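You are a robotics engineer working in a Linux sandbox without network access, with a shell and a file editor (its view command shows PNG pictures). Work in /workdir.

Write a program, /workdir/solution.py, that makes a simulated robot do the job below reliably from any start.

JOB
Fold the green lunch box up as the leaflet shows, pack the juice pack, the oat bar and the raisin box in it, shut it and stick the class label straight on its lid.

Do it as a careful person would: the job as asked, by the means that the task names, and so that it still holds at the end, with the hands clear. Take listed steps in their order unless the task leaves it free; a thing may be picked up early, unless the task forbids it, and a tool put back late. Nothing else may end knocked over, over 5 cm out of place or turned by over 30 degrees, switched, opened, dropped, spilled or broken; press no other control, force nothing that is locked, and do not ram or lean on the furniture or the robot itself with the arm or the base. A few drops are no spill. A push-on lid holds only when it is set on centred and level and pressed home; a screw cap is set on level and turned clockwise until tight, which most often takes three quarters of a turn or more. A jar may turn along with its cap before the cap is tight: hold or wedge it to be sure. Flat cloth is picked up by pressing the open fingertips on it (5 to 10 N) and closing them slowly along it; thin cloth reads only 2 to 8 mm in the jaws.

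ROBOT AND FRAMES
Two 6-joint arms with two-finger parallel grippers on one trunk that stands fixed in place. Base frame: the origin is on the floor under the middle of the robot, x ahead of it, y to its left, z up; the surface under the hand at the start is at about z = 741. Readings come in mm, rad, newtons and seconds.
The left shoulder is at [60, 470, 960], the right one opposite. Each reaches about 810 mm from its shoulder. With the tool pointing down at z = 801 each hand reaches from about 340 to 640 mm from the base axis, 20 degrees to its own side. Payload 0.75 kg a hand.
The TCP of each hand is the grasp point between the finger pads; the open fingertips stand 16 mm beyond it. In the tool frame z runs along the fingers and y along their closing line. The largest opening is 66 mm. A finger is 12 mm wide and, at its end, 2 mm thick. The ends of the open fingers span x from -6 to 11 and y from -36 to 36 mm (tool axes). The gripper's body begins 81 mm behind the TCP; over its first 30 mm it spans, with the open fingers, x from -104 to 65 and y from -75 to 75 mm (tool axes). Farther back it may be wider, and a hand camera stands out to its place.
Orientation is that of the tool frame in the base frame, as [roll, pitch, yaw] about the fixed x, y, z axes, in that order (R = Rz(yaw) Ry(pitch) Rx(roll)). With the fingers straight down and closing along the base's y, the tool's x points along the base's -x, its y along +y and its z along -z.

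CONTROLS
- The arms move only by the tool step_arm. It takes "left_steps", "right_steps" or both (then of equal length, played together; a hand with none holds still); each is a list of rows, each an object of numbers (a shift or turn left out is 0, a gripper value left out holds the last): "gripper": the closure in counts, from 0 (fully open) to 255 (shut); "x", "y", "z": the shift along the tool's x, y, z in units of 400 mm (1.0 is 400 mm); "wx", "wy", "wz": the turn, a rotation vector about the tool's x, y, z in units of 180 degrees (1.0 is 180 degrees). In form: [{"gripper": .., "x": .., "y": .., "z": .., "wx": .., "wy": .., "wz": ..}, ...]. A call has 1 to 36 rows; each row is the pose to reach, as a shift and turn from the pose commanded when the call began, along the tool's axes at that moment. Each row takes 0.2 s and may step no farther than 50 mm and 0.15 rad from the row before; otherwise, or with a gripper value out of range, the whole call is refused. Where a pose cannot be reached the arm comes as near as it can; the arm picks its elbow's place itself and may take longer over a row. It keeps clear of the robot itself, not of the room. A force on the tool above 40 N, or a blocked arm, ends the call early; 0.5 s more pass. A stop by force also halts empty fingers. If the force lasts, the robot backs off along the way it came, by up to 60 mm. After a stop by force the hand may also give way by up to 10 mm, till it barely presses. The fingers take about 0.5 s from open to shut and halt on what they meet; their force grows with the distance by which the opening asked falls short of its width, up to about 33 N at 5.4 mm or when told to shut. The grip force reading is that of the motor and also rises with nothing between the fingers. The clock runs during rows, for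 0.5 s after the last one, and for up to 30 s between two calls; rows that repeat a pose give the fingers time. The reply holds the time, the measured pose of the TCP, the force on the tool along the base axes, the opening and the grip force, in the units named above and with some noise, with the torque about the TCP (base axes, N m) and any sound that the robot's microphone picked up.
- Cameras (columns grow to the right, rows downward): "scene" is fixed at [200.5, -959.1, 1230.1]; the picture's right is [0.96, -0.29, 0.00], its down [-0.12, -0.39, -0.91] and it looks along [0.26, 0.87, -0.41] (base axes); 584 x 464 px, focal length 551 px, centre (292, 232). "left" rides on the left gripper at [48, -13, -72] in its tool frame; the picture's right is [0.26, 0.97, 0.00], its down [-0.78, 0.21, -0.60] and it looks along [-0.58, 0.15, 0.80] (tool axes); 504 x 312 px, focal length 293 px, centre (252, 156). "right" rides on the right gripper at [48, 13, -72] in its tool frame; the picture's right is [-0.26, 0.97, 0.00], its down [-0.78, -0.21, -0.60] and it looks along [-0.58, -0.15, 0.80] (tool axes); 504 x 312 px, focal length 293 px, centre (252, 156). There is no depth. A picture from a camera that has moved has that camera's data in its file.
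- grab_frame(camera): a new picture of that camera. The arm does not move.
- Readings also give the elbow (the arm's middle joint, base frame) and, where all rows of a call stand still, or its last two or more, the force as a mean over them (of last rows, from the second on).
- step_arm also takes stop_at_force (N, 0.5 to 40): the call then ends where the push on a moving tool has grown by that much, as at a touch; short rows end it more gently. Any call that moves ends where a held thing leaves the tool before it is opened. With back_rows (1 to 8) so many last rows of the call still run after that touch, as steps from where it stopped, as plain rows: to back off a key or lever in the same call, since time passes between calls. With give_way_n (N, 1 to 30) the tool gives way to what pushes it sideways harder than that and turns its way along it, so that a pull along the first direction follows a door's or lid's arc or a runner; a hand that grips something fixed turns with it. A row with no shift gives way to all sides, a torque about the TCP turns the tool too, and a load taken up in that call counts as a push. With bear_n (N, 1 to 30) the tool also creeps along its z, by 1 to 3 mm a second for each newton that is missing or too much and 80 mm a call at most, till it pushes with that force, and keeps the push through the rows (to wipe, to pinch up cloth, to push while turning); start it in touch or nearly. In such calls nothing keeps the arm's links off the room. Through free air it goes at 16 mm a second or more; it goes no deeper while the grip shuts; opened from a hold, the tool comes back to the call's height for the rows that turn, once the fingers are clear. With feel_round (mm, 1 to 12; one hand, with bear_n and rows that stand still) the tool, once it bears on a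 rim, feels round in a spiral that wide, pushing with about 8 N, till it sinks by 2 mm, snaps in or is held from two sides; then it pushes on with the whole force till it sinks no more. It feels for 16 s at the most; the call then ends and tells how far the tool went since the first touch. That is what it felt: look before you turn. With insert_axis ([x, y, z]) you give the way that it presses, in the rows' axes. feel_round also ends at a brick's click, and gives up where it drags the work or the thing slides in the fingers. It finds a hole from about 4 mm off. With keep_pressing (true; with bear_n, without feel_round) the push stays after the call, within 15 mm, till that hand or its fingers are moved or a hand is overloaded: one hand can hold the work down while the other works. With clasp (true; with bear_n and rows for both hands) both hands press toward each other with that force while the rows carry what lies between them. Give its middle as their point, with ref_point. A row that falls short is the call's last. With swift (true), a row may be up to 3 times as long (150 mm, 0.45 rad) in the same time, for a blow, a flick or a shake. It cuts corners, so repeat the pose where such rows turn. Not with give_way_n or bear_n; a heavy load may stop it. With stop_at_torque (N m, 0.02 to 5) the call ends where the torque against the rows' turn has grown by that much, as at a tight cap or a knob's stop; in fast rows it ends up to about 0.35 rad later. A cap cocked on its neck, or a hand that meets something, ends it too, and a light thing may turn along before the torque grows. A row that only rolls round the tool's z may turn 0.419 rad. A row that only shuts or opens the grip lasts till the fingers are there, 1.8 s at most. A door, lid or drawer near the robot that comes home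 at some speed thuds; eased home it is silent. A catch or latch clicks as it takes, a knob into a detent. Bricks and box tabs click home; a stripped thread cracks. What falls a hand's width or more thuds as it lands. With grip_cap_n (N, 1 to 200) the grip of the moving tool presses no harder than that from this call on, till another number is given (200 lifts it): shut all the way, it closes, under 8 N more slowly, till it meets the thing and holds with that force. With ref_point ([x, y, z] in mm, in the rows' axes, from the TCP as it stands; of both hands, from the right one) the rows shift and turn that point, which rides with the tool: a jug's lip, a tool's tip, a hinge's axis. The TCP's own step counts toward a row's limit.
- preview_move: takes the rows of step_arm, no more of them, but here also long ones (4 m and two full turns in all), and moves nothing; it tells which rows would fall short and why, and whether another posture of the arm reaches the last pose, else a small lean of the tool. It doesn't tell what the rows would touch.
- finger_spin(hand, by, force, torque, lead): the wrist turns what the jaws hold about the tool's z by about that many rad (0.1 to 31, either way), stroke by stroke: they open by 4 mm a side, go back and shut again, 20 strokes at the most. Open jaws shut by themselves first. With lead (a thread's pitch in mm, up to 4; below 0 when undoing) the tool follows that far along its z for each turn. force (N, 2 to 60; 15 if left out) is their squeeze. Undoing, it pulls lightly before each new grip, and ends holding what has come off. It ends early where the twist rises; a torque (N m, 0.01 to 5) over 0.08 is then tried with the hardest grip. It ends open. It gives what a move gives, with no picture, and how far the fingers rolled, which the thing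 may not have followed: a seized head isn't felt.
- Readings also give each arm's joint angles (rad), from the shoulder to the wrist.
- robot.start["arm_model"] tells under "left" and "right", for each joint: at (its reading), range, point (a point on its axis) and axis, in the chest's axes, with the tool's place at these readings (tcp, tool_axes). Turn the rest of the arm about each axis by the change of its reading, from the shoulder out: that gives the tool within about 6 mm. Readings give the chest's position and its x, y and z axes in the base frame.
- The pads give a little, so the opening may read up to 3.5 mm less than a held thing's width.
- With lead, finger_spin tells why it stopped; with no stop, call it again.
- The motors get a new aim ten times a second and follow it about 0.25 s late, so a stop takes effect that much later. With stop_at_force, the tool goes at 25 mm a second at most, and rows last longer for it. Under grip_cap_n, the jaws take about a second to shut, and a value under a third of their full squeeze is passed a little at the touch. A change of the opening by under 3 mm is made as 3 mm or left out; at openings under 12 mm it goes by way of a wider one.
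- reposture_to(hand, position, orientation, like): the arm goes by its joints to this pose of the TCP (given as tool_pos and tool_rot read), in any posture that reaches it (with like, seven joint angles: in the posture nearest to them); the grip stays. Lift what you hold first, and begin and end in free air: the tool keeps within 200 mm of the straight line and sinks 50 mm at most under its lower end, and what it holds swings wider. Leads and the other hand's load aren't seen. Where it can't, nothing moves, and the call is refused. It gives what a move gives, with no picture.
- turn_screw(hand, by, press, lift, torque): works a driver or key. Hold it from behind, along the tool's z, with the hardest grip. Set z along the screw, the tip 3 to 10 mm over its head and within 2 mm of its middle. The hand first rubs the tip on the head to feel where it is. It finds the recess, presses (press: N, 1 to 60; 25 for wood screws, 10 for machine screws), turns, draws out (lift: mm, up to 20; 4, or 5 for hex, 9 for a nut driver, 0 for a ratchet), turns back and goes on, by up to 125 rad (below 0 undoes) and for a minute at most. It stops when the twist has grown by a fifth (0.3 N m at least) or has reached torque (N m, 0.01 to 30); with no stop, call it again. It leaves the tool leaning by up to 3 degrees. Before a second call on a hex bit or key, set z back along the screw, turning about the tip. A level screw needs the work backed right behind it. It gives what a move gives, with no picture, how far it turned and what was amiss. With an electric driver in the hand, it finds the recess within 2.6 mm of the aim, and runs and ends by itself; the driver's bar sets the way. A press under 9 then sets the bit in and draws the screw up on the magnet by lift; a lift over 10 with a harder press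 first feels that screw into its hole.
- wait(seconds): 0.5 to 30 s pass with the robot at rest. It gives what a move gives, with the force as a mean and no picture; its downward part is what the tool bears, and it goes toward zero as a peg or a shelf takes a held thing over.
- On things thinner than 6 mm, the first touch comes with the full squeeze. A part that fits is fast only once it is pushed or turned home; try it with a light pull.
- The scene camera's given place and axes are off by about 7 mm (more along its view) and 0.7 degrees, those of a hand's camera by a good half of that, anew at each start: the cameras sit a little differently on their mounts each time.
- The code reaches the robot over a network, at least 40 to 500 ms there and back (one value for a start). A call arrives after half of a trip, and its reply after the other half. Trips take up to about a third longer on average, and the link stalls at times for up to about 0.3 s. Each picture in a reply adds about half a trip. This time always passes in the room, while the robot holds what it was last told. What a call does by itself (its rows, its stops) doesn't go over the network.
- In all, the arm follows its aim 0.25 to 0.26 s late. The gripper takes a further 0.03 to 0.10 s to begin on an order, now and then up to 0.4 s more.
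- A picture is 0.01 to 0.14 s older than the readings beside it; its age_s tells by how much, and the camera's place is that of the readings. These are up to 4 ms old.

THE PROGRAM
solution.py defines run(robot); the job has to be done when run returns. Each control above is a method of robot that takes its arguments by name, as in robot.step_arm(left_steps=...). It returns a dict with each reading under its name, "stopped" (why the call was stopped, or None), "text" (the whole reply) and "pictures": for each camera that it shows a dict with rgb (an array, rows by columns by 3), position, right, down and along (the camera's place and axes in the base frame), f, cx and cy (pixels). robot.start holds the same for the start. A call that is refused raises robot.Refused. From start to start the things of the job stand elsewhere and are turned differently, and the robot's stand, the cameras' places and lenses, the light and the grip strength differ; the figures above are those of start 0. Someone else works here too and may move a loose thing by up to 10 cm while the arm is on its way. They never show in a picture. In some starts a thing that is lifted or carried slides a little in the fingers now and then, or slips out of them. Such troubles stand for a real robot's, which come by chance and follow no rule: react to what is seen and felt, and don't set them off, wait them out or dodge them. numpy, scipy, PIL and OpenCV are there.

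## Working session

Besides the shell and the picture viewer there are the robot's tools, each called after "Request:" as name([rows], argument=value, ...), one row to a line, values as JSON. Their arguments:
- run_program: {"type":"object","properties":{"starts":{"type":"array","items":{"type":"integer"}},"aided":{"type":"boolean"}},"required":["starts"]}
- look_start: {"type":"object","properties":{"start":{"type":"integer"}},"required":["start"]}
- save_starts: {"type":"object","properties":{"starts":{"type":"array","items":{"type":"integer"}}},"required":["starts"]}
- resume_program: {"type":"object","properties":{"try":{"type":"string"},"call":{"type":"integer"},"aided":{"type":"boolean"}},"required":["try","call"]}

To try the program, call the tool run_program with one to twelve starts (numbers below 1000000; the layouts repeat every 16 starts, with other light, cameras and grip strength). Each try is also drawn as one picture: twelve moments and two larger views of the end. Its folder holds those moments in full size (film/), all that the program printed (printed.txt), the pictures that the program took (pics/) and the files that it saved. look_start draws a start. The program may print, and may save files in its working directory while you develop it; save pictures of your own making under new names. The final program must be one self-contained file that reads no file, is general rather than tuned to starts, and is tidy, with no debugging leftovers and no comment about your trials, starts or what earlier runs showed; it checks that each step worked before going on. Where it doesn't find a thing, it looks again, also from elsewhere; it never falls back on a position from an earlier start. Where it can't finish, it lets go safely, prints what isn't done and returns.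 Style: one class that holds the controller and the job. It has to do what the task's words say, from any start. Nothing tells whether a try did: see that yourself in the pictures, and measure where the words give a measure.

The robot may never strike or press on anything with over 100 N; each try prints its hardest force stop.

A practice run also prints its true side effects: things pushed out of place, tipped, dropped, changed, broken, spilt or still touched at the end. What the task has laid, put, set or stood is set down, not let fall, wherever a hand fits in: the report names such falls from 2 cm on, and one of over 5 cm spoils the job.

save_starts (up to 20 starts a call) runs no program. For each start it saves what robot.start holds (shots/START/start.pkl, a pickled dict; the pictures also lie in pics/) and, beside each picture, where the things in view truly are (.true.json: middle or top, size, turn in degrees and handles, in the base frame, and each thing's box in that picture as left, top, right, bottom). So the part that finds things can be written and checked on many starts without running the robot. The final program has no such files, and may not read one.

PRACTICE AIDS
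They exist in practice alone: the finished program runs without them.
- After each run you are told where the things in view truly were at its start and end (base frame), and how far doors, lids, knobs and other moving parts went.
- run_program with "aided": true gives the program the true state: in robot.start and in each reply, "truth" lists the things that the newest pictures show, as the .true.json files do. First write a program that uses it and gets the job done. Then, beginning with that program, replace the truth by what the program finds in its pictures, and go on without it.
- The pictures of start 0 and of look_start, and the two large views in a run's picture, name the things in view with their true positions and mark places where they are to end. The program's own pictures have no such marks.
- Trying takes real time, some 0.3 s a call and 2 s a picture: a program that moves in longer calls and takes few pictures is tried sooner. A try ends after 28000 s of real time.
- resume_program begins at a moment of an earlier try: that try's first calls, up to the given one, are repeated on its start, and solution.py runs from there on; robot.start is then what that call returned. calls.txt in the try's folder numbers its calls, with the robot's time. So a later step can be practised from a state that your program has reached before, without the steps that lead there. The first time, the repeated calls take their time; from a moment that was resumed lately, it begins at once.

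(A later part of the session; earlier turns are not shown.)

```bash
cd /workdir/dev; cat src/20_world.py src/40_plan.py
```

```text
    # ---- The shapes of the robot, the box and the other things ----

    def build_robot(self):
        finger = np.vstack([corners((-2.4, 7.4), (0, 2), (16,)), corners((-26, 38), (5, 27), (-42, -70))])
        self.fingers = {side: solid(finger * vec(1, side, 1)) for side in (-1, 1)}
        self.gripper = [solid(corners((-22, 28), (-75, 75), (-100, -68))),
                        solid(corners((-40, 30), (-32, 32), (-200, -95))),
                        solid(np.array([(x, y, z) for y in (-24, 24) for x, z in
                                        ((-40, -136), (-40, -118), (-63, -96), (-105, -113), (-94, -138))], float))]
        self.lens = {hand: solid(corners((33, 65), (y - 14, y + 14), (-92, -64))) for hand, y in zip(HANDS, (-13, 13))}
        self.upper_arm = solid(corners((-65, 35), (-40, 40), (140, UPPER_ARM + 25)), 25)
        self.forearm = solid(corners((-28, 28), (-36, 36), (-FOREARM, 22)), 25)
        self.plate = solid(corners((-100, 180), (-592, 592), (775, 836)), 18)
        self.pedestal = solid(corners((-75, 75), (-75, 75), (-125, 20)), 25)

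    def build_blank(self):
        self.panels = {}
        for name, (parent, out, distance, half) in MIDDLE_PANELS.items():
            self.add_panel(name, parent, out, distance, half + [(-x, y) for x, y in half[::-1] if x])
        for side, sign in SIDES.items():
            for name, (parent, out, distance, outline) in SIDE_PANELS.items():
                parent = parent if parent in MIDDLE_PANELS else f'{side} {parent}'
                self.add_panel(f'{side} {name}', parent, sign * out, distance, [(sign * x, y) for x, y in outline[::sign]])
        for child in list(self.panels.values())[1:]:
            for panel, other in itertools.permutations((child, self.panels[child.parent])):
                joined = [cv2.pointPolygonTest(other.outline, tuple(point[:2]), False) >= 0 for point in panel.rim + 2.5 * panel.outward]
                panel.creases[joined] = child.index

    def add_panel(self, name, parent, out, distance, outline):
        flat = np.c_[outline, np.zeros(len(outline))]
        rim, outward = [], []
        for a, b in zip(flat, np.roll(flat, -1, axis=0)):
            for share in spread(0, 1, 5 / norm(b - a))[1:-1]:
                rim.append(a + share * (b - a))
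                outward.append(np.cross(unit(b - a), Z))
        index = CREASES.start + len(self.panels) - 1
        self.panels[name] = SimpleNamespace(
            parent=parent, index=index, chain=self.panels[parent].chain + [index] if parent else [],
            out=out, axis=np.cross(out, Z), pivot=out * distance + CARD / 2 * Z, length=(flat @ out).max() - distance,
            outline=np.float32(outline), rim=np.array(rim), outward=np.array(outward), creases=np.zeros(len(rim), int),
            body=solid(np.vstack([flat, flat + CARD * Z]), 10))

    def angle(self, name):
        return self.state[self.panels[name].index]

    def bent(self, angles, state=None):
        """The estimate, or a guess, with some creases at other angles."""
        state = (self.state if state is None else state).copy()
        for name, angle in angles.items():
            state[self.panels[name].index] = angle
        return state

    def panel_poses(self, state=None):
        """For each panel, the pose that takes it from the flat blank to where it is."""
        state = self.state if state is None else state
        poses = {}
        for name, panel in self.panels.items():
            if panel.parent:
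                poses[name] = poses[panel.parent] @ turn(panel.axis, state[panel.index], panel.pivot)
            else:
                poses[name] = self.footing(state) @ turn(-X, state[TIPPED], self.panels['back'].pivot)
        return poses

    def footing(self, state=None):
        """The box frame as it is with the floor on the table."""
        state = self.state if state is None else state
        return shift(state[:3]) @ turn(Z, state[YAW])

    def box_bodies(self, state=None, without=()):
        return [(self.panels[name].body, pose) for name, pose in self.panel_poses(state).items() if name not in without]

    def hand_bodies(self, hand, tool):
        return [(body, tool) for body in [self.lens[hand]] + self.gripper]

    def finger_bodies(self, tool, opening):
        return [(body, tool @ shift(side * opening / 2 * Y)) for side, body in self.fingers.items()]

    def arm_bodies(self, hand, q, opening=None):
        """The lens, the gripper and the arm, and with an opening the fingers and their load too."""
        _, upper, _, rolled, _, tool = self.links(hand, q)
        bodies = self.hand_bodies(hand, tool) + [(self.forearm, rolled), (self.upper_arm, upper)]
        if opening is not None:
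            bodies += self.finger_bodies(tool, opening)
            if self.load and hand == self.hand:
                bodies.append((self.load.body, tool @ self.load.pose))
        return bodies

    def room_bodies(self, without=()):
        """The robot's stand and all things but the box."""
        return [(self.plate, np.eye(4))] + [(thing.body, thing.pose) for name, thing in self.things.items() if name not in without]

    @staticmethod
    def cloud(bodies):
        return np.vstack([np.zeros((0, 3))] + [apply(pose, body.cloud) for body, pose in bodies])

    @staticmethod
    def gap(bodies, points, enough=30.0):
        """The least distance, up to enough, from the points to the bodies; below zero inside them."""
        for body, pose in bodies:
            local = (points - pose[:3, 3]) @ pose[:3, :3]
            near = local[((local > body.corners.min(0) - abs(enough)) & (local < body.corners.max(0) + abs(enough))).all(1)]
            if len(near):
                enough = min(enough, (near @ body.planes[:, :3].T + body.planes[:, 3]).max(1).min())
        return enough

    @staticmethod
    def hidden(eye, points, bodies, margin=0.0):
        """Which of the points lie behind one of the bodies, grown by a margin."""
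        result = np.zeros(len(points), bool)
        for body, pose in bodies:
            normals = body.planes[:, :3] @ pose[:3, :3].T
            height = (normals @ (eye - pose[:3, 3]) + body.planes[:, 3] - margin)[:, None]
            rate = normals @ (points - eye).T
            crossing = -height / np.where(rate == 0, 1e-9, rate)
            enter = np.where(rate < 0, crossing, 0).max(0, initial=0)
            result |= enter < np.where(rate >= 0, crossing, 1).min(0, initial=1)
        return result

    # ---- Planning ----

    def obstacles(self, hand, without=(), other_posture=None):
        """Points on everything but the box and this arm."""
        other = HANDS[hand == 'left']
        other_arm = self.arm_bodies(other, self.posture(other) if other_posture is None else other_posture, OPEN)
        return self.cloud(self.room_bodies(without) + other_arm + [(self.pedestal, shift(SHOULDER[hand]))])

    def clearance(self, hand, q, opening, points):
        """How far the arm, with what it carries, keeps from the points, the table and itself."""
        bodies = self.arm_bodies(hand, q, opening)
        lowest = min(apply(pose, body.corners)[:, 2].min() for body, pose in bodies)
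        return min(lowest - self.state[TABLE], self.gap(bodies, points), self.gap(bodies[4:6], self.cloud(bodies[3:4])) + 5)

    def joint_rows(self, hand, start, goal):
        """Postures from start to goal, near enough to each other to be rows."""
        poses = [self.forward(hand, q) for q in np.linspace(start, goal, 9)]
        need = max(max(norm(b[:3, 3] - a[:3, 3]) / 34, norm(turn_between(a, b)) / 6.2) for a, b in zip(poses, poses[1:]))
        return np.linspace(start, goal, int(max(8 * need, np.abs(goal - start).max() / 0.25)) + 2)[1:]

    def route(self, hand, goal, opening):
        """A clear way to a posture, through raised postures if need be."""
        start = self.aim[hand] + self.offsets(hand)
        points = np.vstack([self.obstacles(hand), self.cloud(self.box_bodies())])
        ends = [self.clearance(hand, q, opening, points) - 2 for q in (start, goal)]
        for attempt in range(60):
            vias = [q - min(0.15 * attempt, 0.6) * vec(0, 1, 0, 0, 0, 0) + (attempt > 4) * self.random.normal(0, 0.2, 6)
                    for q in (start, goal)]
            if attempt > 4:
                vias = [q + (via - q) * self.random.uniform(0.3, 1.3) for q, via in zip((start, goal), vias)]
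            stops = [start] + [np.clip(via, JOINT_LOW, JOINT_HIGH) for via in vias if attempt] + [goal]
            qs = np.vstack([self.joint_rows(hand, a, b) for a, b in zip(stops, stops[1:])])
            if all(self.clearance(hand, qs[i], opening, points) > min(18, ends[0] + 3 * i, ends[1] + 3 * max(len(qs) - 2 - i, 0))
                   for i in self.random.permutation(len(qs))):
                return qs
        raise Setback('there is no clear way for the arm')

    def travel(self, hand, goal, opening=OPEN):
        """Takes a hand to a true posture and makes it the working hand."""
        if hand != self.hand:
            self.park(self.hand)
        opening = self.opening[hand] if self.load else opening
        qs = self.route(hand, goal, opening) - self.offsets(hand)
        self.hand = hand
        self.drive(hand, qs, [opening] * len(qs))
        if hand in self.adrift or np.abs(self.read_joints(hand) - qs[-1]).max() > 0.2:
            self.reposture(hand, qs[-1])

    def park(self, hand):
        if np.abs(self.posture(hand) - PARKED).max() > 0.15:
            self.hand = hand
            self.travel(hand, PARKED, OPEN)

    def venture(self, points):
        """How far the points lie beyond the space between the robot and the things, which is known to have no walls."""
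        known = np.vstack([*SHOULDER.values(), self.cloud(self.box_bodies()), *(thing.pose[:3, 3] for thing in self.things.values())])
        bounds = ConvexHull(known[:, :2]).equations
        return (points[:, :2] @ bounds[:, :2].T + bounds[:, 2]).max(1)

    def look(self, target, toward=Z, distance=210.0, insist=4.0, hand=None, roll=None):
        """A hand camera's picture of the target, from as near to the given side as is handy."""
        hand = hand or self.hand
        sides = [unit(toward)] + [vec(cos(a) * cos(e), sin(a) * cos(e), sin(e)) for e in (78, 60, 42) for a in range(0, 360, 30)]
        cameras = np.array([frame(target + distance * side, -side, vec(1, 0.1, 0.01)) @ turn(Z, spin)
                            for side in sides for spin in range(0, 360, 30)])
        cameras = cameras[self.venture((cameras @ inv(MOUNT[hand]))[:, :3, 3]) < 130]
        qs = self.inverse(hand, cameras @ inv(MOUNT[hand]), 1)
        cost = norm(qs - self.posture(hand), axis=1) + insist * norm(cameras[:, :3, 2] + unit(toward), axis=1)
        if roll is not None:
            cost += 2 * np.abs(qs[:, 5] - roll)
        points = np.vstack([self.obstacles(hand), self.cloud(self.box_bodies())])
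        for i in np.argsort(cost):
            if self.joint_room(qs[i:i + 1]) > 0 and qs[i, 2] > 0.65 and self.clearance(hand, qs[i], OPEN, points) > 22:
                self.travel(hand, qs[i], OPEN)
                return self.snap(hand)
        raise Setback('there is no place to look from')

    @staticmethod
    def at_tip(pose, opening, finger=0):
        """The waypoint that puts the tip of a finger (-1 or 1), or the point between the tips, at a pose."""
        return pose @ shift(-TIP - finger * opening / 2 * Y), opening

    def stroke_is_clear(self, hand, qs, openings, things, panels):
        """The whole hand keeps off the things; all but the fingers keeps off the table and these panels."""
        return all(self.gap(self.arm_bodies(hand, qs[i], openings[i]), things) > 7 and self.clearance(hand, qs[i], None, panels) > 0.5
                   for i in self.random.permutation(len(qs)))

    def review(self, doubts=None, slide=6.0):
        """Looks what a stroke has done to the box, from more sides if the first look shows too little."""
        self.loosen(slide, 3.0)
        views = [self.snap(self.hand)]
        for attempt, side in enumerate((None, 60, -60, 20, -100, 100)):
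            if attempt == 3:
                self.park(self.hand)
                self.find_box([self.snap('scene')])
            if attempt:
                middle = self.cloud(self.box_bodies()).mean(0)
                views.append(self.look(middle, apply(turn(Z, self.state[YAW] + side), vec(0, -0.7, 1)), 300))
            some = [self.snap('scene')] + views[-2:]
            if (attempt > 1 or sum(self.agreement(view, self.state, self.panels)[0] for view in some) > 100) and self.observe(some, doubts):
                if attempt > 1 or all(self.explains(some, self.state, 0.5, name) for name in doubts or ()):
                    return
        raise Setback('the box cannot be made out')

    def course(self, legs):
        """The poses and openings of a whole stroke, in coarse steps."""
        waypoints = sum(legs.values(), [])
        return self.rows(waypoints[:1] + waypoints, swing=12)

    def placed(self, place):
        """The estimate with the box at another place (x, y, yaw)."""
        state = self.state.copy()
        state[PLACE] = place
        return state

    def choose(self, stroke, margin=0.0):
        """The stroke with a hand, a first posture and a variant that make it; None if there are none."""
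        if self.overlap(self.footing()[None], stroke.support)[0] < -10 or self.gap(self.room_bodies(), apply(self.footing(), stroke.swept)) < 4:
            return None
        panels = self.cloud(self.box_bodies(without=stroke.moving))
        options = []
        for rank, variant in enumerate(stroke.variants):
            poses, openings = self.course(stroke.plan(**variant))
            for hand, bend in itertools.product(*self.ways_for(stroke)):
                qs = self.inverse(hand, poses, bend)
                room = self.joint_room(qs)
                if room > margin and self.arm_is_free(stroke, variant, hand, np.eye(4)[None])[0]:
                    cost = 0.2 * rank / len(stroke.variants) - min(room, 0.25) + 0.01 * norm(qs[0] - self.posture(hand))
                    cost += 0.08 * self.ways_tried[stroke.name, hand, str(variant)]
                    options.append((cost, hand, qs, openings, variant))
        for _, hand, qs, openings, variant in sorted(options, key=lambda option: option[0]):
            if self.stroke_is_clear(hand, qs, openings, self.obstacles(hand, stroke.touching, PARKED), panels):
                return (stroke, hand, qs[0], variant) if not stroke.after or self.choose(stroke.after) else None
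        return None

    def perform(self, *strokes, may_shift=True):
        """Makes one of the strokes, once the hand has seen from close by, or from elsewhere, that its subject is still there."""
        confirmed = False
        for _ in range(5):
            stroke, hand, q, variant = self.get_ready(strokes, may_shift)
            if stroke.after:
                self.perform(stroke.after, may_shift=False)
                return self.perform(stroke._replace(after=None), may_shift=False)
            planned, opening = stroke.plan(**variant)['enter'][0]
            self.travel(hand, q, opening)
            ready = self.sees(stroke.subject) or confirmed
            if not ready:
                self.review() if stroke.subject == 'box' else self.seek(stroke.subject)
            legs = stroke.plan(**variant)
            confirmed = norm(legs['enter'][0][0][:3, 3] - planned[:3, 3]) < 15
            if ready and confirmed:
                self.tries[stroke.name] += 1
                self.ways_tried[stroke.name, hand, str(variant)] += 1
                return stroke.act(legs, **variant)
        raise Setback(f'nothing stays in sight to {strokes[0].name}')

    def overlap(self, poses, points):
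        """For each pose of the points, how far they lie within the part of the table that is known."""
        moved = poses[:, :2] @ np.insert(points, 3, 1, axis=1).T
        return -(self.table[:, :2] @ moved + self.table[:, 2:]).max((1, 2))

    def room_map(self, cloud):
        """Gives a function that tells for many moves of some points roughly how far they keep from a cloud of others."""
        corner, free = vec(-400, -800, self.state[TABLE] - 4), np.ones((180, 250, 40), bool)

        def cells(moves, points):
            moved = np.float32(moves[:, :3] / 8) @ np.float32(np.insert(points, 3, 1, axis=1).T)
            return tuple(np.clip(np.int32(moved[:, i] - corner[i] / 8), 0, size - 1) for i, size in enumerate(free.shape))

        free[cells(np.eye(4)[None], cloud)] = False
        distance = 8 * distance_transform_edt(free)
        return lambda moves, points: in_batches(lambda some: distance[cells(some, points)].min(1), moves)

    def scope(self, stroke, moves, distance, only=None):
        """For each way to make a stroke (or only one leg): its joint room and first posture after each move of the box."""
        panels = self.cloud(self.box_bodies(without=stroke.moving))
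        supported = (self.overlap(moves @ self.footing(), stroke.support) > 0) & (distance(moves @ self.footing(), stroke.swept) > 14)
        hands, bends = self.ways_for(stroke)
        for variant, hand in itertools.product(stroke.variants, hands):
            poses, openings = self.course({name: leg for name, leg in stroke.plan(**variant).items() if only in (None, name)})
            bodies = [body for pose in poses for body in self.hand_bodies(hand, pose)]
            clear = min(self.gap(bodies, panels, 2), self.cloud(bodies)[:, 2].min() - self.state[TABLE]) > 1
            bodies += [body for waypoint in zip(poses, openings) for body in self.finger_bodies(*waypoint)]
            swept = thinned(self.cloud(bodies), 22)
            least = distance(np.eye(4)[None], swept)[0]
            if least > 19 or not self.choose(stroke._replace(variants=[variant], hands=[hand])):
                least = 19
            for bend in bends:
                first = self.inverse(hand, moves @ poses[0], bend)
                room = self.joint_room(first[:, None]) * supported * clear
                for some in poses[::5] + [np.array(poses)]:
                    room[room > 0] = in_batches(lambda moved: self.joint_room(self.inverse(hand, moved @ some, bend)), moves[room > 0, None])
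                room[room > 0] *= distance(moves[room > 0], swept) >= max(least, 1)
                room[room > 0] *= self.arm_is_free(stroke, variant, hand, moves[room > 0])
                yield room, first

    def make_way(self, strokes, reach, margin):
        """Slides the box toward the nearest place within reach where one of the strokes can be made, as far as one grip goes."""
        room = self.cloud(self.room_bodies() + [(self.pedestal, shift(place)) for place in SHOULDER.values()])
        state, distance = self.state, self.room_map(room[cKDTree(self.cloud(self.box_bodies())).query(room)[0] > 20])
        span, turns = (40, 1) if 'lid' in self.done else (reach // 20, 36)
        cells = corners(range(2 * span + 1), range(2 * span + 1), range(turns))
        places = state[PLACE] + (cells - (span, span, 0)) * (20, 20, 10)
        moves = standing(places, state[TABLE]) @ inv(self.footing())
        leeway = np.minimum(distance(moves, thinned(self.cloud(self.box_bodies()), 18)),
                            self.overlap(moves @ self.footing(), self.panels['floor'].body.corners) + 30)
        here = (cells == (span, span, 0)).all(1)
        free = leeway >= min(leeway[here][0], margin)
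        cells, places, moves, here, cramp = cells[free], places[free], moves[free], here[free], np.maximum(40 - leeway[free], 0)
        graph, layers = self.slide_graph(cells, moves, cramp, distance)
        count, (cost, previous) = len(cells), dijkstra(graph, True, here.argmax(), True)
        rooms = np.array([self.room_for(stroke, moves, distance) for stroke in strokes])
        stretch = np.min([norm(places[:, :2] - shoulder[:2], axis=1) for shoulder in SHOULDER.values()], 0).clip(440)
        cost = np.where((rooms.max(0) > 0.05) & ~here, cost[:count] + 5 * cramp + 3 * stretch - 1500 * rooms.sum(0), np.inf)
        for _ in range(25):
            path = [cost.argmin()]
            if np.isinf(cost[path[0]]):
                break
            self.state = self.placed(places[path[0]])
            possible = any(self.choose(stroke, 0.04) for stroke in strokes)
            self.state = state
            cost[np.abs(cells - cells[path[0]]).max(1) <= 1] = np.inf
            while previous[path[0]] >= 0:
                path.insert(0, previous[path[0]])
            held = np.array(list(itertools.takewhile(lambda node: node >= count, path[1:])))
            slide = layers[held[0] // count](places[held % count])
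            if possible and self.choose(slide):
                self.perform(slide, may_shift=False)
                return True
        return False

    def expect(self, angles, spread=40, slide=12):
        """Looks how near some creases have come to the angles that a stroke should have left them at."""
        self.state = self.bent(angles)
        self.review({name: angle + spread for name, angle in angles.items()}, slide)

    def slide_graph(self, cells, moves, cramp, distance):
        """The efforts of sliding the box between cells: one layer of nodes for the box let go, and one for each grip on it."""
        pairs = cKDTree(cells, boxsize=(99, 99, 36)).query_pairs(1.5, output_type='ndarray')
        a, b = np.vstack([pairs, pairs[:, ::-1]]).T
        effort = norm(wrap(cells[a] - cells[b], 36), axis=1) * (10 + cramp[a] + cramp[b])
        count = len(cells)

        def links(starts, ends, efforts):
            return sparse.csr_matrix((np.float32(efforts), (starts, ends)), (count, 999 * count))

        layers, parts = [None], [links([], [], [])]
        for way in (self.sliding, self.towing, self.dragging):
            stroke = way(self.state[PLACE][None])
            for (start, _), (room, posture) in zip(self.scope(stroke, moves, distance), self.scope(stroke, moves, distance, 'leave')):
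                taken, held, base = np.flatnonzero(start > 0.03), np.flatnonzero(room > 0.03), len(layers) * count
                follows = (np.minimum(room[a], room[b]) > 0.03) & ((cells[a, 2] == cells[b, 2]) | (way != self.dragging))
                follows[follows] = np.abs(posture[a[follows]] - posture[b[follows]]).max(1) < 0.5
                if len(taken):
                    parts[0] += links(taken, taken + base, 400 - 200 * start[taken])
                    parts.append(links(a[follows], b[follows] + base, effort[follows]) + links(held, held, np.ones(len(held))))
                    layers.append(way)
        graph = sparse.vstack(parts)
        graph.resize(len(layers) * count, len(layers) * count)
        return graph, layers

    def get_ready(self, strokes, may_shift=True):
        """Chooses the first of the strokes that is within reach, sliding the box till there is one."""
        for _ in range(8):
            choice = next(filter(None, map(self.choose, strokes)), None)
            if choice:
                return choice
            if not may_shift:
                break
            if not (self.make_way(strokes, 280, 15) or 'room' in self.done and self.make_way(strokes, 480, 10)):
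                if 'room' in self.done:
                    raise Setback(f'there is no room to {strokes[0].name}')
                self.make_room()
                return self.get_ready(strokes)
        raise Setback(f'the hand cannot get there to {strokes[0].name}')

    def arm_is_free(self, stroke, variant, hand, moves):
        """For each move of the box: whether the arm keeps off it while the stroke tips it over."""
        free = np.ones(len(moves), bool)
        for tilt in stroke.tilts:
            held = inv(self.footing() @ stroke.tilts[-1]) @ stroke.plan(**variant)['lead'][-1][0]
            boxes = moves @ self.footing() @ tilt
            waist, rise = np.degrees(self.inverse(hand, boxes @ held, 1)[:, :2] + (0, ELBOW_OFFSET)).T
            upper_arm = UPPER_ARM * np.c_[polar(sin(rise), waist).T, cos(rise)]
            shoulder, elbow = (np.einsum('nji,nj->ni', boxes[:, :3, :3], SHOULDER[hand] + way - boxes[:, :3, 3]) for way in (0, upper_arm))
            line = np.vstack([np.linspace(elbow, end, 9) for end in (shoulder, apply(held, -HAND * Z))])
            card = cKDTree(apply(inv(self.footing()), self.cloud(self.box_bodies())))
            free &= np.isinf(card.query(line, distance_upper_bound=52)[0]).all(0)
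        return free

    def ways_for(self, stroke):
        """The hands and wrist bends that may make a stroke. The wrist must not flip over with food in the fingers."""
        hands = [hand for hand in stroke.hands if hand in self.workers or len(stroke.hands) == 1]
        return hands, (1,) if set(stroke.touching) & set(FOOD) else (1, -1)
```

```bash
cd /workdir/dev; cat src/50_survey.py src/95_job.py
```

```text
    # ---- Finding the things ----

    def wake(self):
        """Raises both hands; this also tells exactly what pose they are commanded to."""
        for hand in HANDS:
            self.reposture(hand, self.read_joints(hand) - vec(0, 0.15, 0, 0, 0, 0))

    def calibrate(self, hand):
        """Looks at the blank from many postures, which shows the arm's joint offsets."""
        home, seen = bearing(SHOULDER[hand] - self.state[:3]), 0
        for spot, side, rise, distance, roll in (((0, 50), 0, 65, 330, 0), ((-120, 0), 70, 45, 200, -1.2), ((-90, 140), 160, 65, 180, -2.6),
                                                 ((110, 110), 0, 80, 170, -2.6), ((130, -50), -90, 45, 180, 0), ((-110, -80), -70, 45, 170, 1.4),
                                                 ((120, 60), 90, 70, 170, 2.6), ((-120, 70), 0, 50, 170, 1.2)):
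            toward = vec(cos(home + side) * cos(rise), sin(home + side) * cos(rise), sin(rise))
            with contextlib.suppress(Setback):
                view = self.look(apply(self.footing(), vec(*spot, 0)), toward, distance, hand=hand, roll=roll)
                seen += self.observe([view], scales=(8, 5, 2.5, 1, 1)) or not seen and self.find_box([view, self.snap('scene')])
        if seen < 4:
            raise Setback('the blank cannot be made out')

    def coverage(self, view, sums, points, poses):
        """For each pose of the points, the votes within their outline; sums holds the votes added up along each row."""
        pixels = np.float32(self.project(view, points @ poses[:, :3, :3].transpose(0, 2, 1) + poses[:, None, :3, 3]) + (0.5, 1))
        top, bottom = np.clip([pixels[..., 1].min(1), pixels[..., 1].max(1)], 0, len(sums) - 1)
        rows = np.linspace(top, bottom, 129)[1::2]
        (x0, y0), (x1, y1) = (pixels[:, ends].T[:, :, None] for ends in np.triu_indices(len(points), 1))
        share = (rows - y0) / np.where(y0 == y1, 1e-6, y1 - y0)
        columns, crossed = np.clip(x0 + share * (x1 - x0), 0, sums.shape[1] - 1), np.abs(share - 0.5) <= 0.5
        right = columns.max(0, where=crossed, initial=0)
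        left = np.minimum(columns.min(0, where=crossed, initial=np.inf), right)
        return (self.sample(sums, np.dstack([right, rows])) - self.sample(sums, np.dstack([left, rows]))).mean(0) * (bottom - top)

    def locate(self, clues, guess, spans):
        """The level pose near a guess (x, y, yaw, z) that covers most votes, and their sum. A clue is (view, votes, points)."""
        clues = [(view, np.cumsum(np.pad(np.float32(votes), 1), axis=1), points) for view, votes, points in clues]
        best = np.array([guess], float)
        for count, narrowing in [(1200, 1)] + [(200, 0.25 * 0.7 ** i) for i in range(12)]:
            trials = best[self.random.integers(len(best), size=count)] + narrowing * self.random.uniform(-1, 1, (count, 4)) * spans
            poses = standing(trials, trials[:, 3])
            scores = sum(self.coverage(*clue, poses) for clue in clues)
            best = trials[np.argsort(-scores)[:20]]
        return poses[scores.argmax()], scores.max()

    def blobs(self, view, mask, height):
        """The patches of a mask that lie near the robot if they are at this height: place, area and pixels, the largest first."""
        _, marks, sizes, middles = cv2.connectedComponentsWithStats(np.uint8(mask))
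        found = []
        for i in 1 + np.flatnonzero(sizes[1:, 4] > 8):
            place, right, below = self.on_level(view, middles[i] + [(0, 0), (1, 0), (0, 1)], height)
            if min(norm(place - shoulder) for shoulder in SHOULDER.values()) < 900:
                found.append(SimpleNamespace(place=place, area=sizes[i, 4] * norm(np.cross(right - place, below - place)), mask=marks == i))
        return sorted(found, key=lambda blob: -blob.area)

    def in_sight(self, view, height, without=()):
        """The pixels in which nothing known hides this level."""
        rows, columns = view.card.shape
        pixels = np.dstack(np.meshgrid(np.arange(1.5, columns, 4), np.arange(1.5, rows, 4)))
        points = self.on_level(view, pixels, height).reshape(-1, 3)
        covered = self.screened(view, points, without=without) | self.hidden(self.eye(view)[0][:3, 3], points, self.box_bodies(), 3)
        return cv2.resize(np.uint8(covered.reshape(pixels.shape[:2])), (columns, rows), interpolation=cv2.INTER_NEAREST) == 0

    @staticmethod
    def standing_out(image, size):
        """Votes for what is brighter than its surroundings."""
        level = np.log(image + 10)
        return np.clip((level - cv2.GaussianBlur(level, (0, 0), size)) / 0.15, -1, 1)

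    def find_leaflet(self, view):
        """Seeks a large bright board with green pictures on it."""
        paper, seen = self.wiped(view.rgb.mean(2), 31), self.in_sight(view, self.state[TABLE], self.things)
        pictures = view.card * seen * (paper > np.percentile(paper, 70))
        if (pictures > 0.2).sum() < 100:
            return False
        level = np.median(paper[pictures > 0.2])
        votes = self.standing_out(paper, 6) + 3 * pictures + np.clip(4 * (paper / level - 0.8), -1, 0) - 0.05
        clues = [(view, np.where(seen, votes, np.where(view.vote > 0, -3, -0.2)), LEAFLET)]
        pose, _ = max((self.locate(clues, (*(self.state[:2] + polar(350, a)), a, self.state[TABLE]), (130, 130, 45, 0))
                       for a in range(-120, 121, 30)), key=lambda fit: fit[1])
        self.things['leaflet'] = SimpleNamespace(body=solid(np.vstack([LEAFLET - 8 * X, LEAFLET * (1.2, 1, 0)]) * (1, 1.02, 1), 14), pose=pose)
        return True

    @staticmethod
    def wiped(image, size):
        """The image with dark print up to this size wiped off it."""
        return cv2.morphologyEx(image, cv2.MORPH_CLOSE, cv2.getStructuringElement(cv2.MORPH_ELLIPSE, [int(size / 2) * 2 + 1] * 2))

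    @staticmethod
    def nearest_hand(place):
        return min(HANDS, key=lambda hand: norm(place - SHOULDER[hand]))

    def find(self, view, name, near, reach):
        return self.note(name, *self.glimpse(view, name, near, reach))

    def note(self, name, likeness, pose):
        """Notes where a thing is if the likeness is good enough. Less of it need show where it is known to be."""
        known = name in self.things and norm((self.things[name].pose - pose)[:2, 3]) < 8
        if likeness < (0.4 if known else 0.62) or name == 'feeder' and norm(pose[:2, 3] - self.state[:2]) < 80:
            return False
        if name in FOOD:
            self.things[name] = SimpleNamespace(body=block(FOOD[name]), pose=shift(-FOOD[name][2] / 2 * Z) @ pose)
        else:
            self.things[name] = SimpleNamespace(body=solid(np.vstack([FEEDER, LABEL])), pose=pose)
        return True

    def seek(self, name):
        """Looks for a thing with a hand camera: where it was, where a picture hints at it, and then farther and farther round."""
        places = [self.under(self.things[name].pose)] if name in self.things else []
        places.append(self.under(self.glimpse(self.snap('scene'), name, self.middle, 550)[1]))
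        round_about = [self.middle + (*polar(radius, a), 0) for radius, step in ((220, 60), (400, 24)) for a in range(0, 360, step)]
        places += sorted((place for place in round_about if self.gap(self.room_bodies(FOOD), place[None] + 70 * Z) > 20),
                         key=lambda place: norm(place - places[0]))
        tried = []
        while places and len(tried) < 30:
            place = places.pop(0)
            with contextlib.suppress(Setback):
                view = self.look(place + 40 * Z, Z, 290, hand=self.nearest_hand(place))
                tried.append(place)
                self.things.pop(name, None)
                if self.find(view, name, place, 70):
                    return
                hints = self.glimpse(view, name, place, 300), self.glimpse(self.snap('scene'), name, self.middle, 550)
                for likeness, pose in sorted(hints, key=lambda hint: hint[0]):
                    if likeness > 0.4 and norm(tried - self.under(pose), axis=1).min() > 50:
                        self.note(name, likeness, pose)
                        places.insert(0, self.under(pose))
        raise Setback(f'the {name} is not to be seen')

    def survey(self):
        """Finds all things, and takes the table to be the area that they span."""
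        self.wake()
        view = self.snap('scene')
        self.find_box([view])
        self.find_leaflet(view)
        for hand in HANDS:
            self.park(hand)
        view = self.snap('scene')
        self.find_box([view])
        self.find_leaflet(view)
        self.middle = self.state[:3].copy()
        self.seek('feeder')
        for name in FOOD:
            self.find(view, name, self.middle, 550)
        self.workers = [hand for hand in HANDS if norm(self.middle - SHOULDER[hand]) < 830]
        for hand in self.workers:
            self.calibrate(hand)
        self.find_leaflet(view)
        self.middle = self.state[:3].copy()
        for name in [*FOOD, 'feeder']:
            self.seek(name)
        self.widen_table(np.vstack([apply(pose, body.corners) for body, pose in self.room_bodies()[1:] + self.box_bodies()[:1]]))

    @staticmethod
    def painted(name, xs, ys, flank):
        """A thing's print on a grid, with the side that shows beside it as far as flank."""
        ground, top, *details = [(*patch, ORIGIN) for patch in PRINTS[name]]
        sides = [(*top[:3], 0.7 * vec(*top[3]), share * flank) for share in (1, 0.5)]
        image = np.zeros((len(ys), len(xs), 3)) + ground[3]
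        for half, low, high, colour, (x, y, _) in sides + [top] + details:
            inside = np.minimum.outer(np.minimum(ys - y - low, high - ys + y), half - np.abs(xs - x))
            image += np.clip(inside / max(xs[1] - xs[0], 3) + 0.5, 0, 1)[..., None] * (colour - image)
        return np.float32(image)

    def match_print(self, view, name, top, reach, step):
        """The best likeness of a thing's print within reach of a pose of its top, without turning it, and the pose there."""
        half, low, high, _ = PRINTS[name][0]
        xs, ys, margin = np.arange(-half, half, step), np.arange(low, high, step), int(reach / step)
        eye = apply(inv(top), self.eye(view)[0][:3, 3])
        cells = corners((0, 20), (0, 20), (0,))
        warp = cv2.getPerspectiveTransform(np.float32(self.project(view, apply(top, cells * step + (-half, low, 0)))),
                                           np.float32(cells[:, :2] + margin))
        images = (cv2.warpPerspective(view.rgb, warp, (len(xs) + 2 * margin, len(ys) + 2 * margin)),
                  self.painted(name, xs, ys, FOOD.get(name, ORIGIN)[2] * eye / eye[2]))
        images = [cv2.transform(image, np.eye(3) - (1 if name in FOOD else 0.85) / 3) for image in images]
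        strength = cv2.matchTemplate(*images, cv2.TM_CCOEFF) / cv2.matchTemplate(images[1], images[1], cv2.TM_CCOEFF)
        likeness = cv2.matchTemplate(*images, cv2.TM_CCOEFF_NORMED) * np.abs(strength) / np.hypot(strength, 0.1)
        _, best, _, place = cv2.minMaxLoc(likeness)
        return best, top @ shift(step * vec(place[0] - margin, place[1] - margin, 0))

    def glimpse(self, view, name, near, reach):
        """The likeness and the pose of the top of what looks most like a thing, standing on the level of near and within reach of it."""
        top = shift(near + HEIGHTS[name] * Z)
        for span, step, yaws in ((reach, 3, np.arange(0, 360, 12)), (12, 1, np.arange(-8, 9, 2)), (2, 0.5, np.arange(-1, 1.1, 0.5))):
            likeness, top = max((self.match_print(view, name, top @ turn(Z, yaw), span, step) for yaw in yaws), key=lambda fit: fit[0])
        return likeness, top

    def under(self, pose):
        """The place on the table under a pose."""
        return np.r_[pose[:2, 3], self.state[TABLE]]

    def find_box(self, views):
        """Tries the box at every turn on the largest green patch of the first view."""
        for blob in self.blobs(views[0], views[0].vote > 0, self.state[TABLE])[:1]:
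            self.loosen(slide=60, bend=0)
            guesses = []
            for yaw in range(0, 360, 40):
                self.state = self.search(views, self.placed((*blob.place[:2], yaw)), 200, np.arange(-15, 16, 10))
                guesses.append(self.fit(views, self.state, (8, 5, 2.5), self.panels)[0])
            self.state = self.placed(max(guesses, key=lambda guess: self.likeness(views, guess))[PLACE])
        return self.observe(views)

    # ---- The job ----

    def let_go(self):
        """Opens the fingers where they are and draws them back."""
        tool, opening = self.tool(), min(self.width() + 20, OPEN)
        if self.load and self.load.name in FOOD:
            self.things[self.load.name] = SimpleNamespace(body=self.load.body, pose=shift(self.under(tool) + 15 * Z))
        self.load = None
        for up, back, grip in ((0, 0, GENTLE_GRIP), (10, 30, FULL_GRIP), (30, 70, FULL_GRIP)):
            with contextlib.suppress(Setback):
                self.move([(shift(up * Z) @ tool @ shift(-back * Z), opening)], stride=15, dwell=6, grip_cap_n=grip)

    def steps(self):
        """The parts of the job: what each is, a test whether it is done, and what takes it further."""
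        yield 'finding the things', lambda: self.table is not None, self.survey
        yield 'folding the box', lambda: self.done >= set(SIDES), self.fold
        for name in FOOD:
            yield f'packing the {name}', partial(self.packed.__contains__, name), partial(self.pack, name)
        yield 'shutting the lid', lambda: 'lid' in self.done, lambda: self.perform(*self.lid_strokes())
        yield 'sticking the label on', lambda: 'label' in self.done, self.label
        yield 'pressing the label down', lambda: 'pressing' in self.done, lambda: self.perform(self.smoothing())

    def run(self):
        while self.open_steps() and not self.is_stuck():
            what, advance = self.open_steps()[0]
            try:
                advance()
            except Setback as setback:
                print(f'Setback in {what}: {setback}')
                self.setbacks += 1
                with contextlib.suppress(Setback):
                    self.recover(setback)
        with contextlib.suppress(Setback):
            self.park(self.hand)
        for what, _ in self.open_steps():
            print('Not done:', what)

    def fold(self):
        if 'room' not in self.done and norm((self.middle - SHOULDER[self.nearest_hand(self.middle)])[:2]) > 500:
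            self.make_room()
        self.perform(*self.tray_strokes())

    def open_steps(self):
        return [(what, advance) for what, is_done, advance in self.steps() if not is_done()]

    def is_stuck(self):
        return self.setbacks > 15 or any(count > 8 for name, count in self.tries.items() if not name.endswith(('box', 'table')))
```

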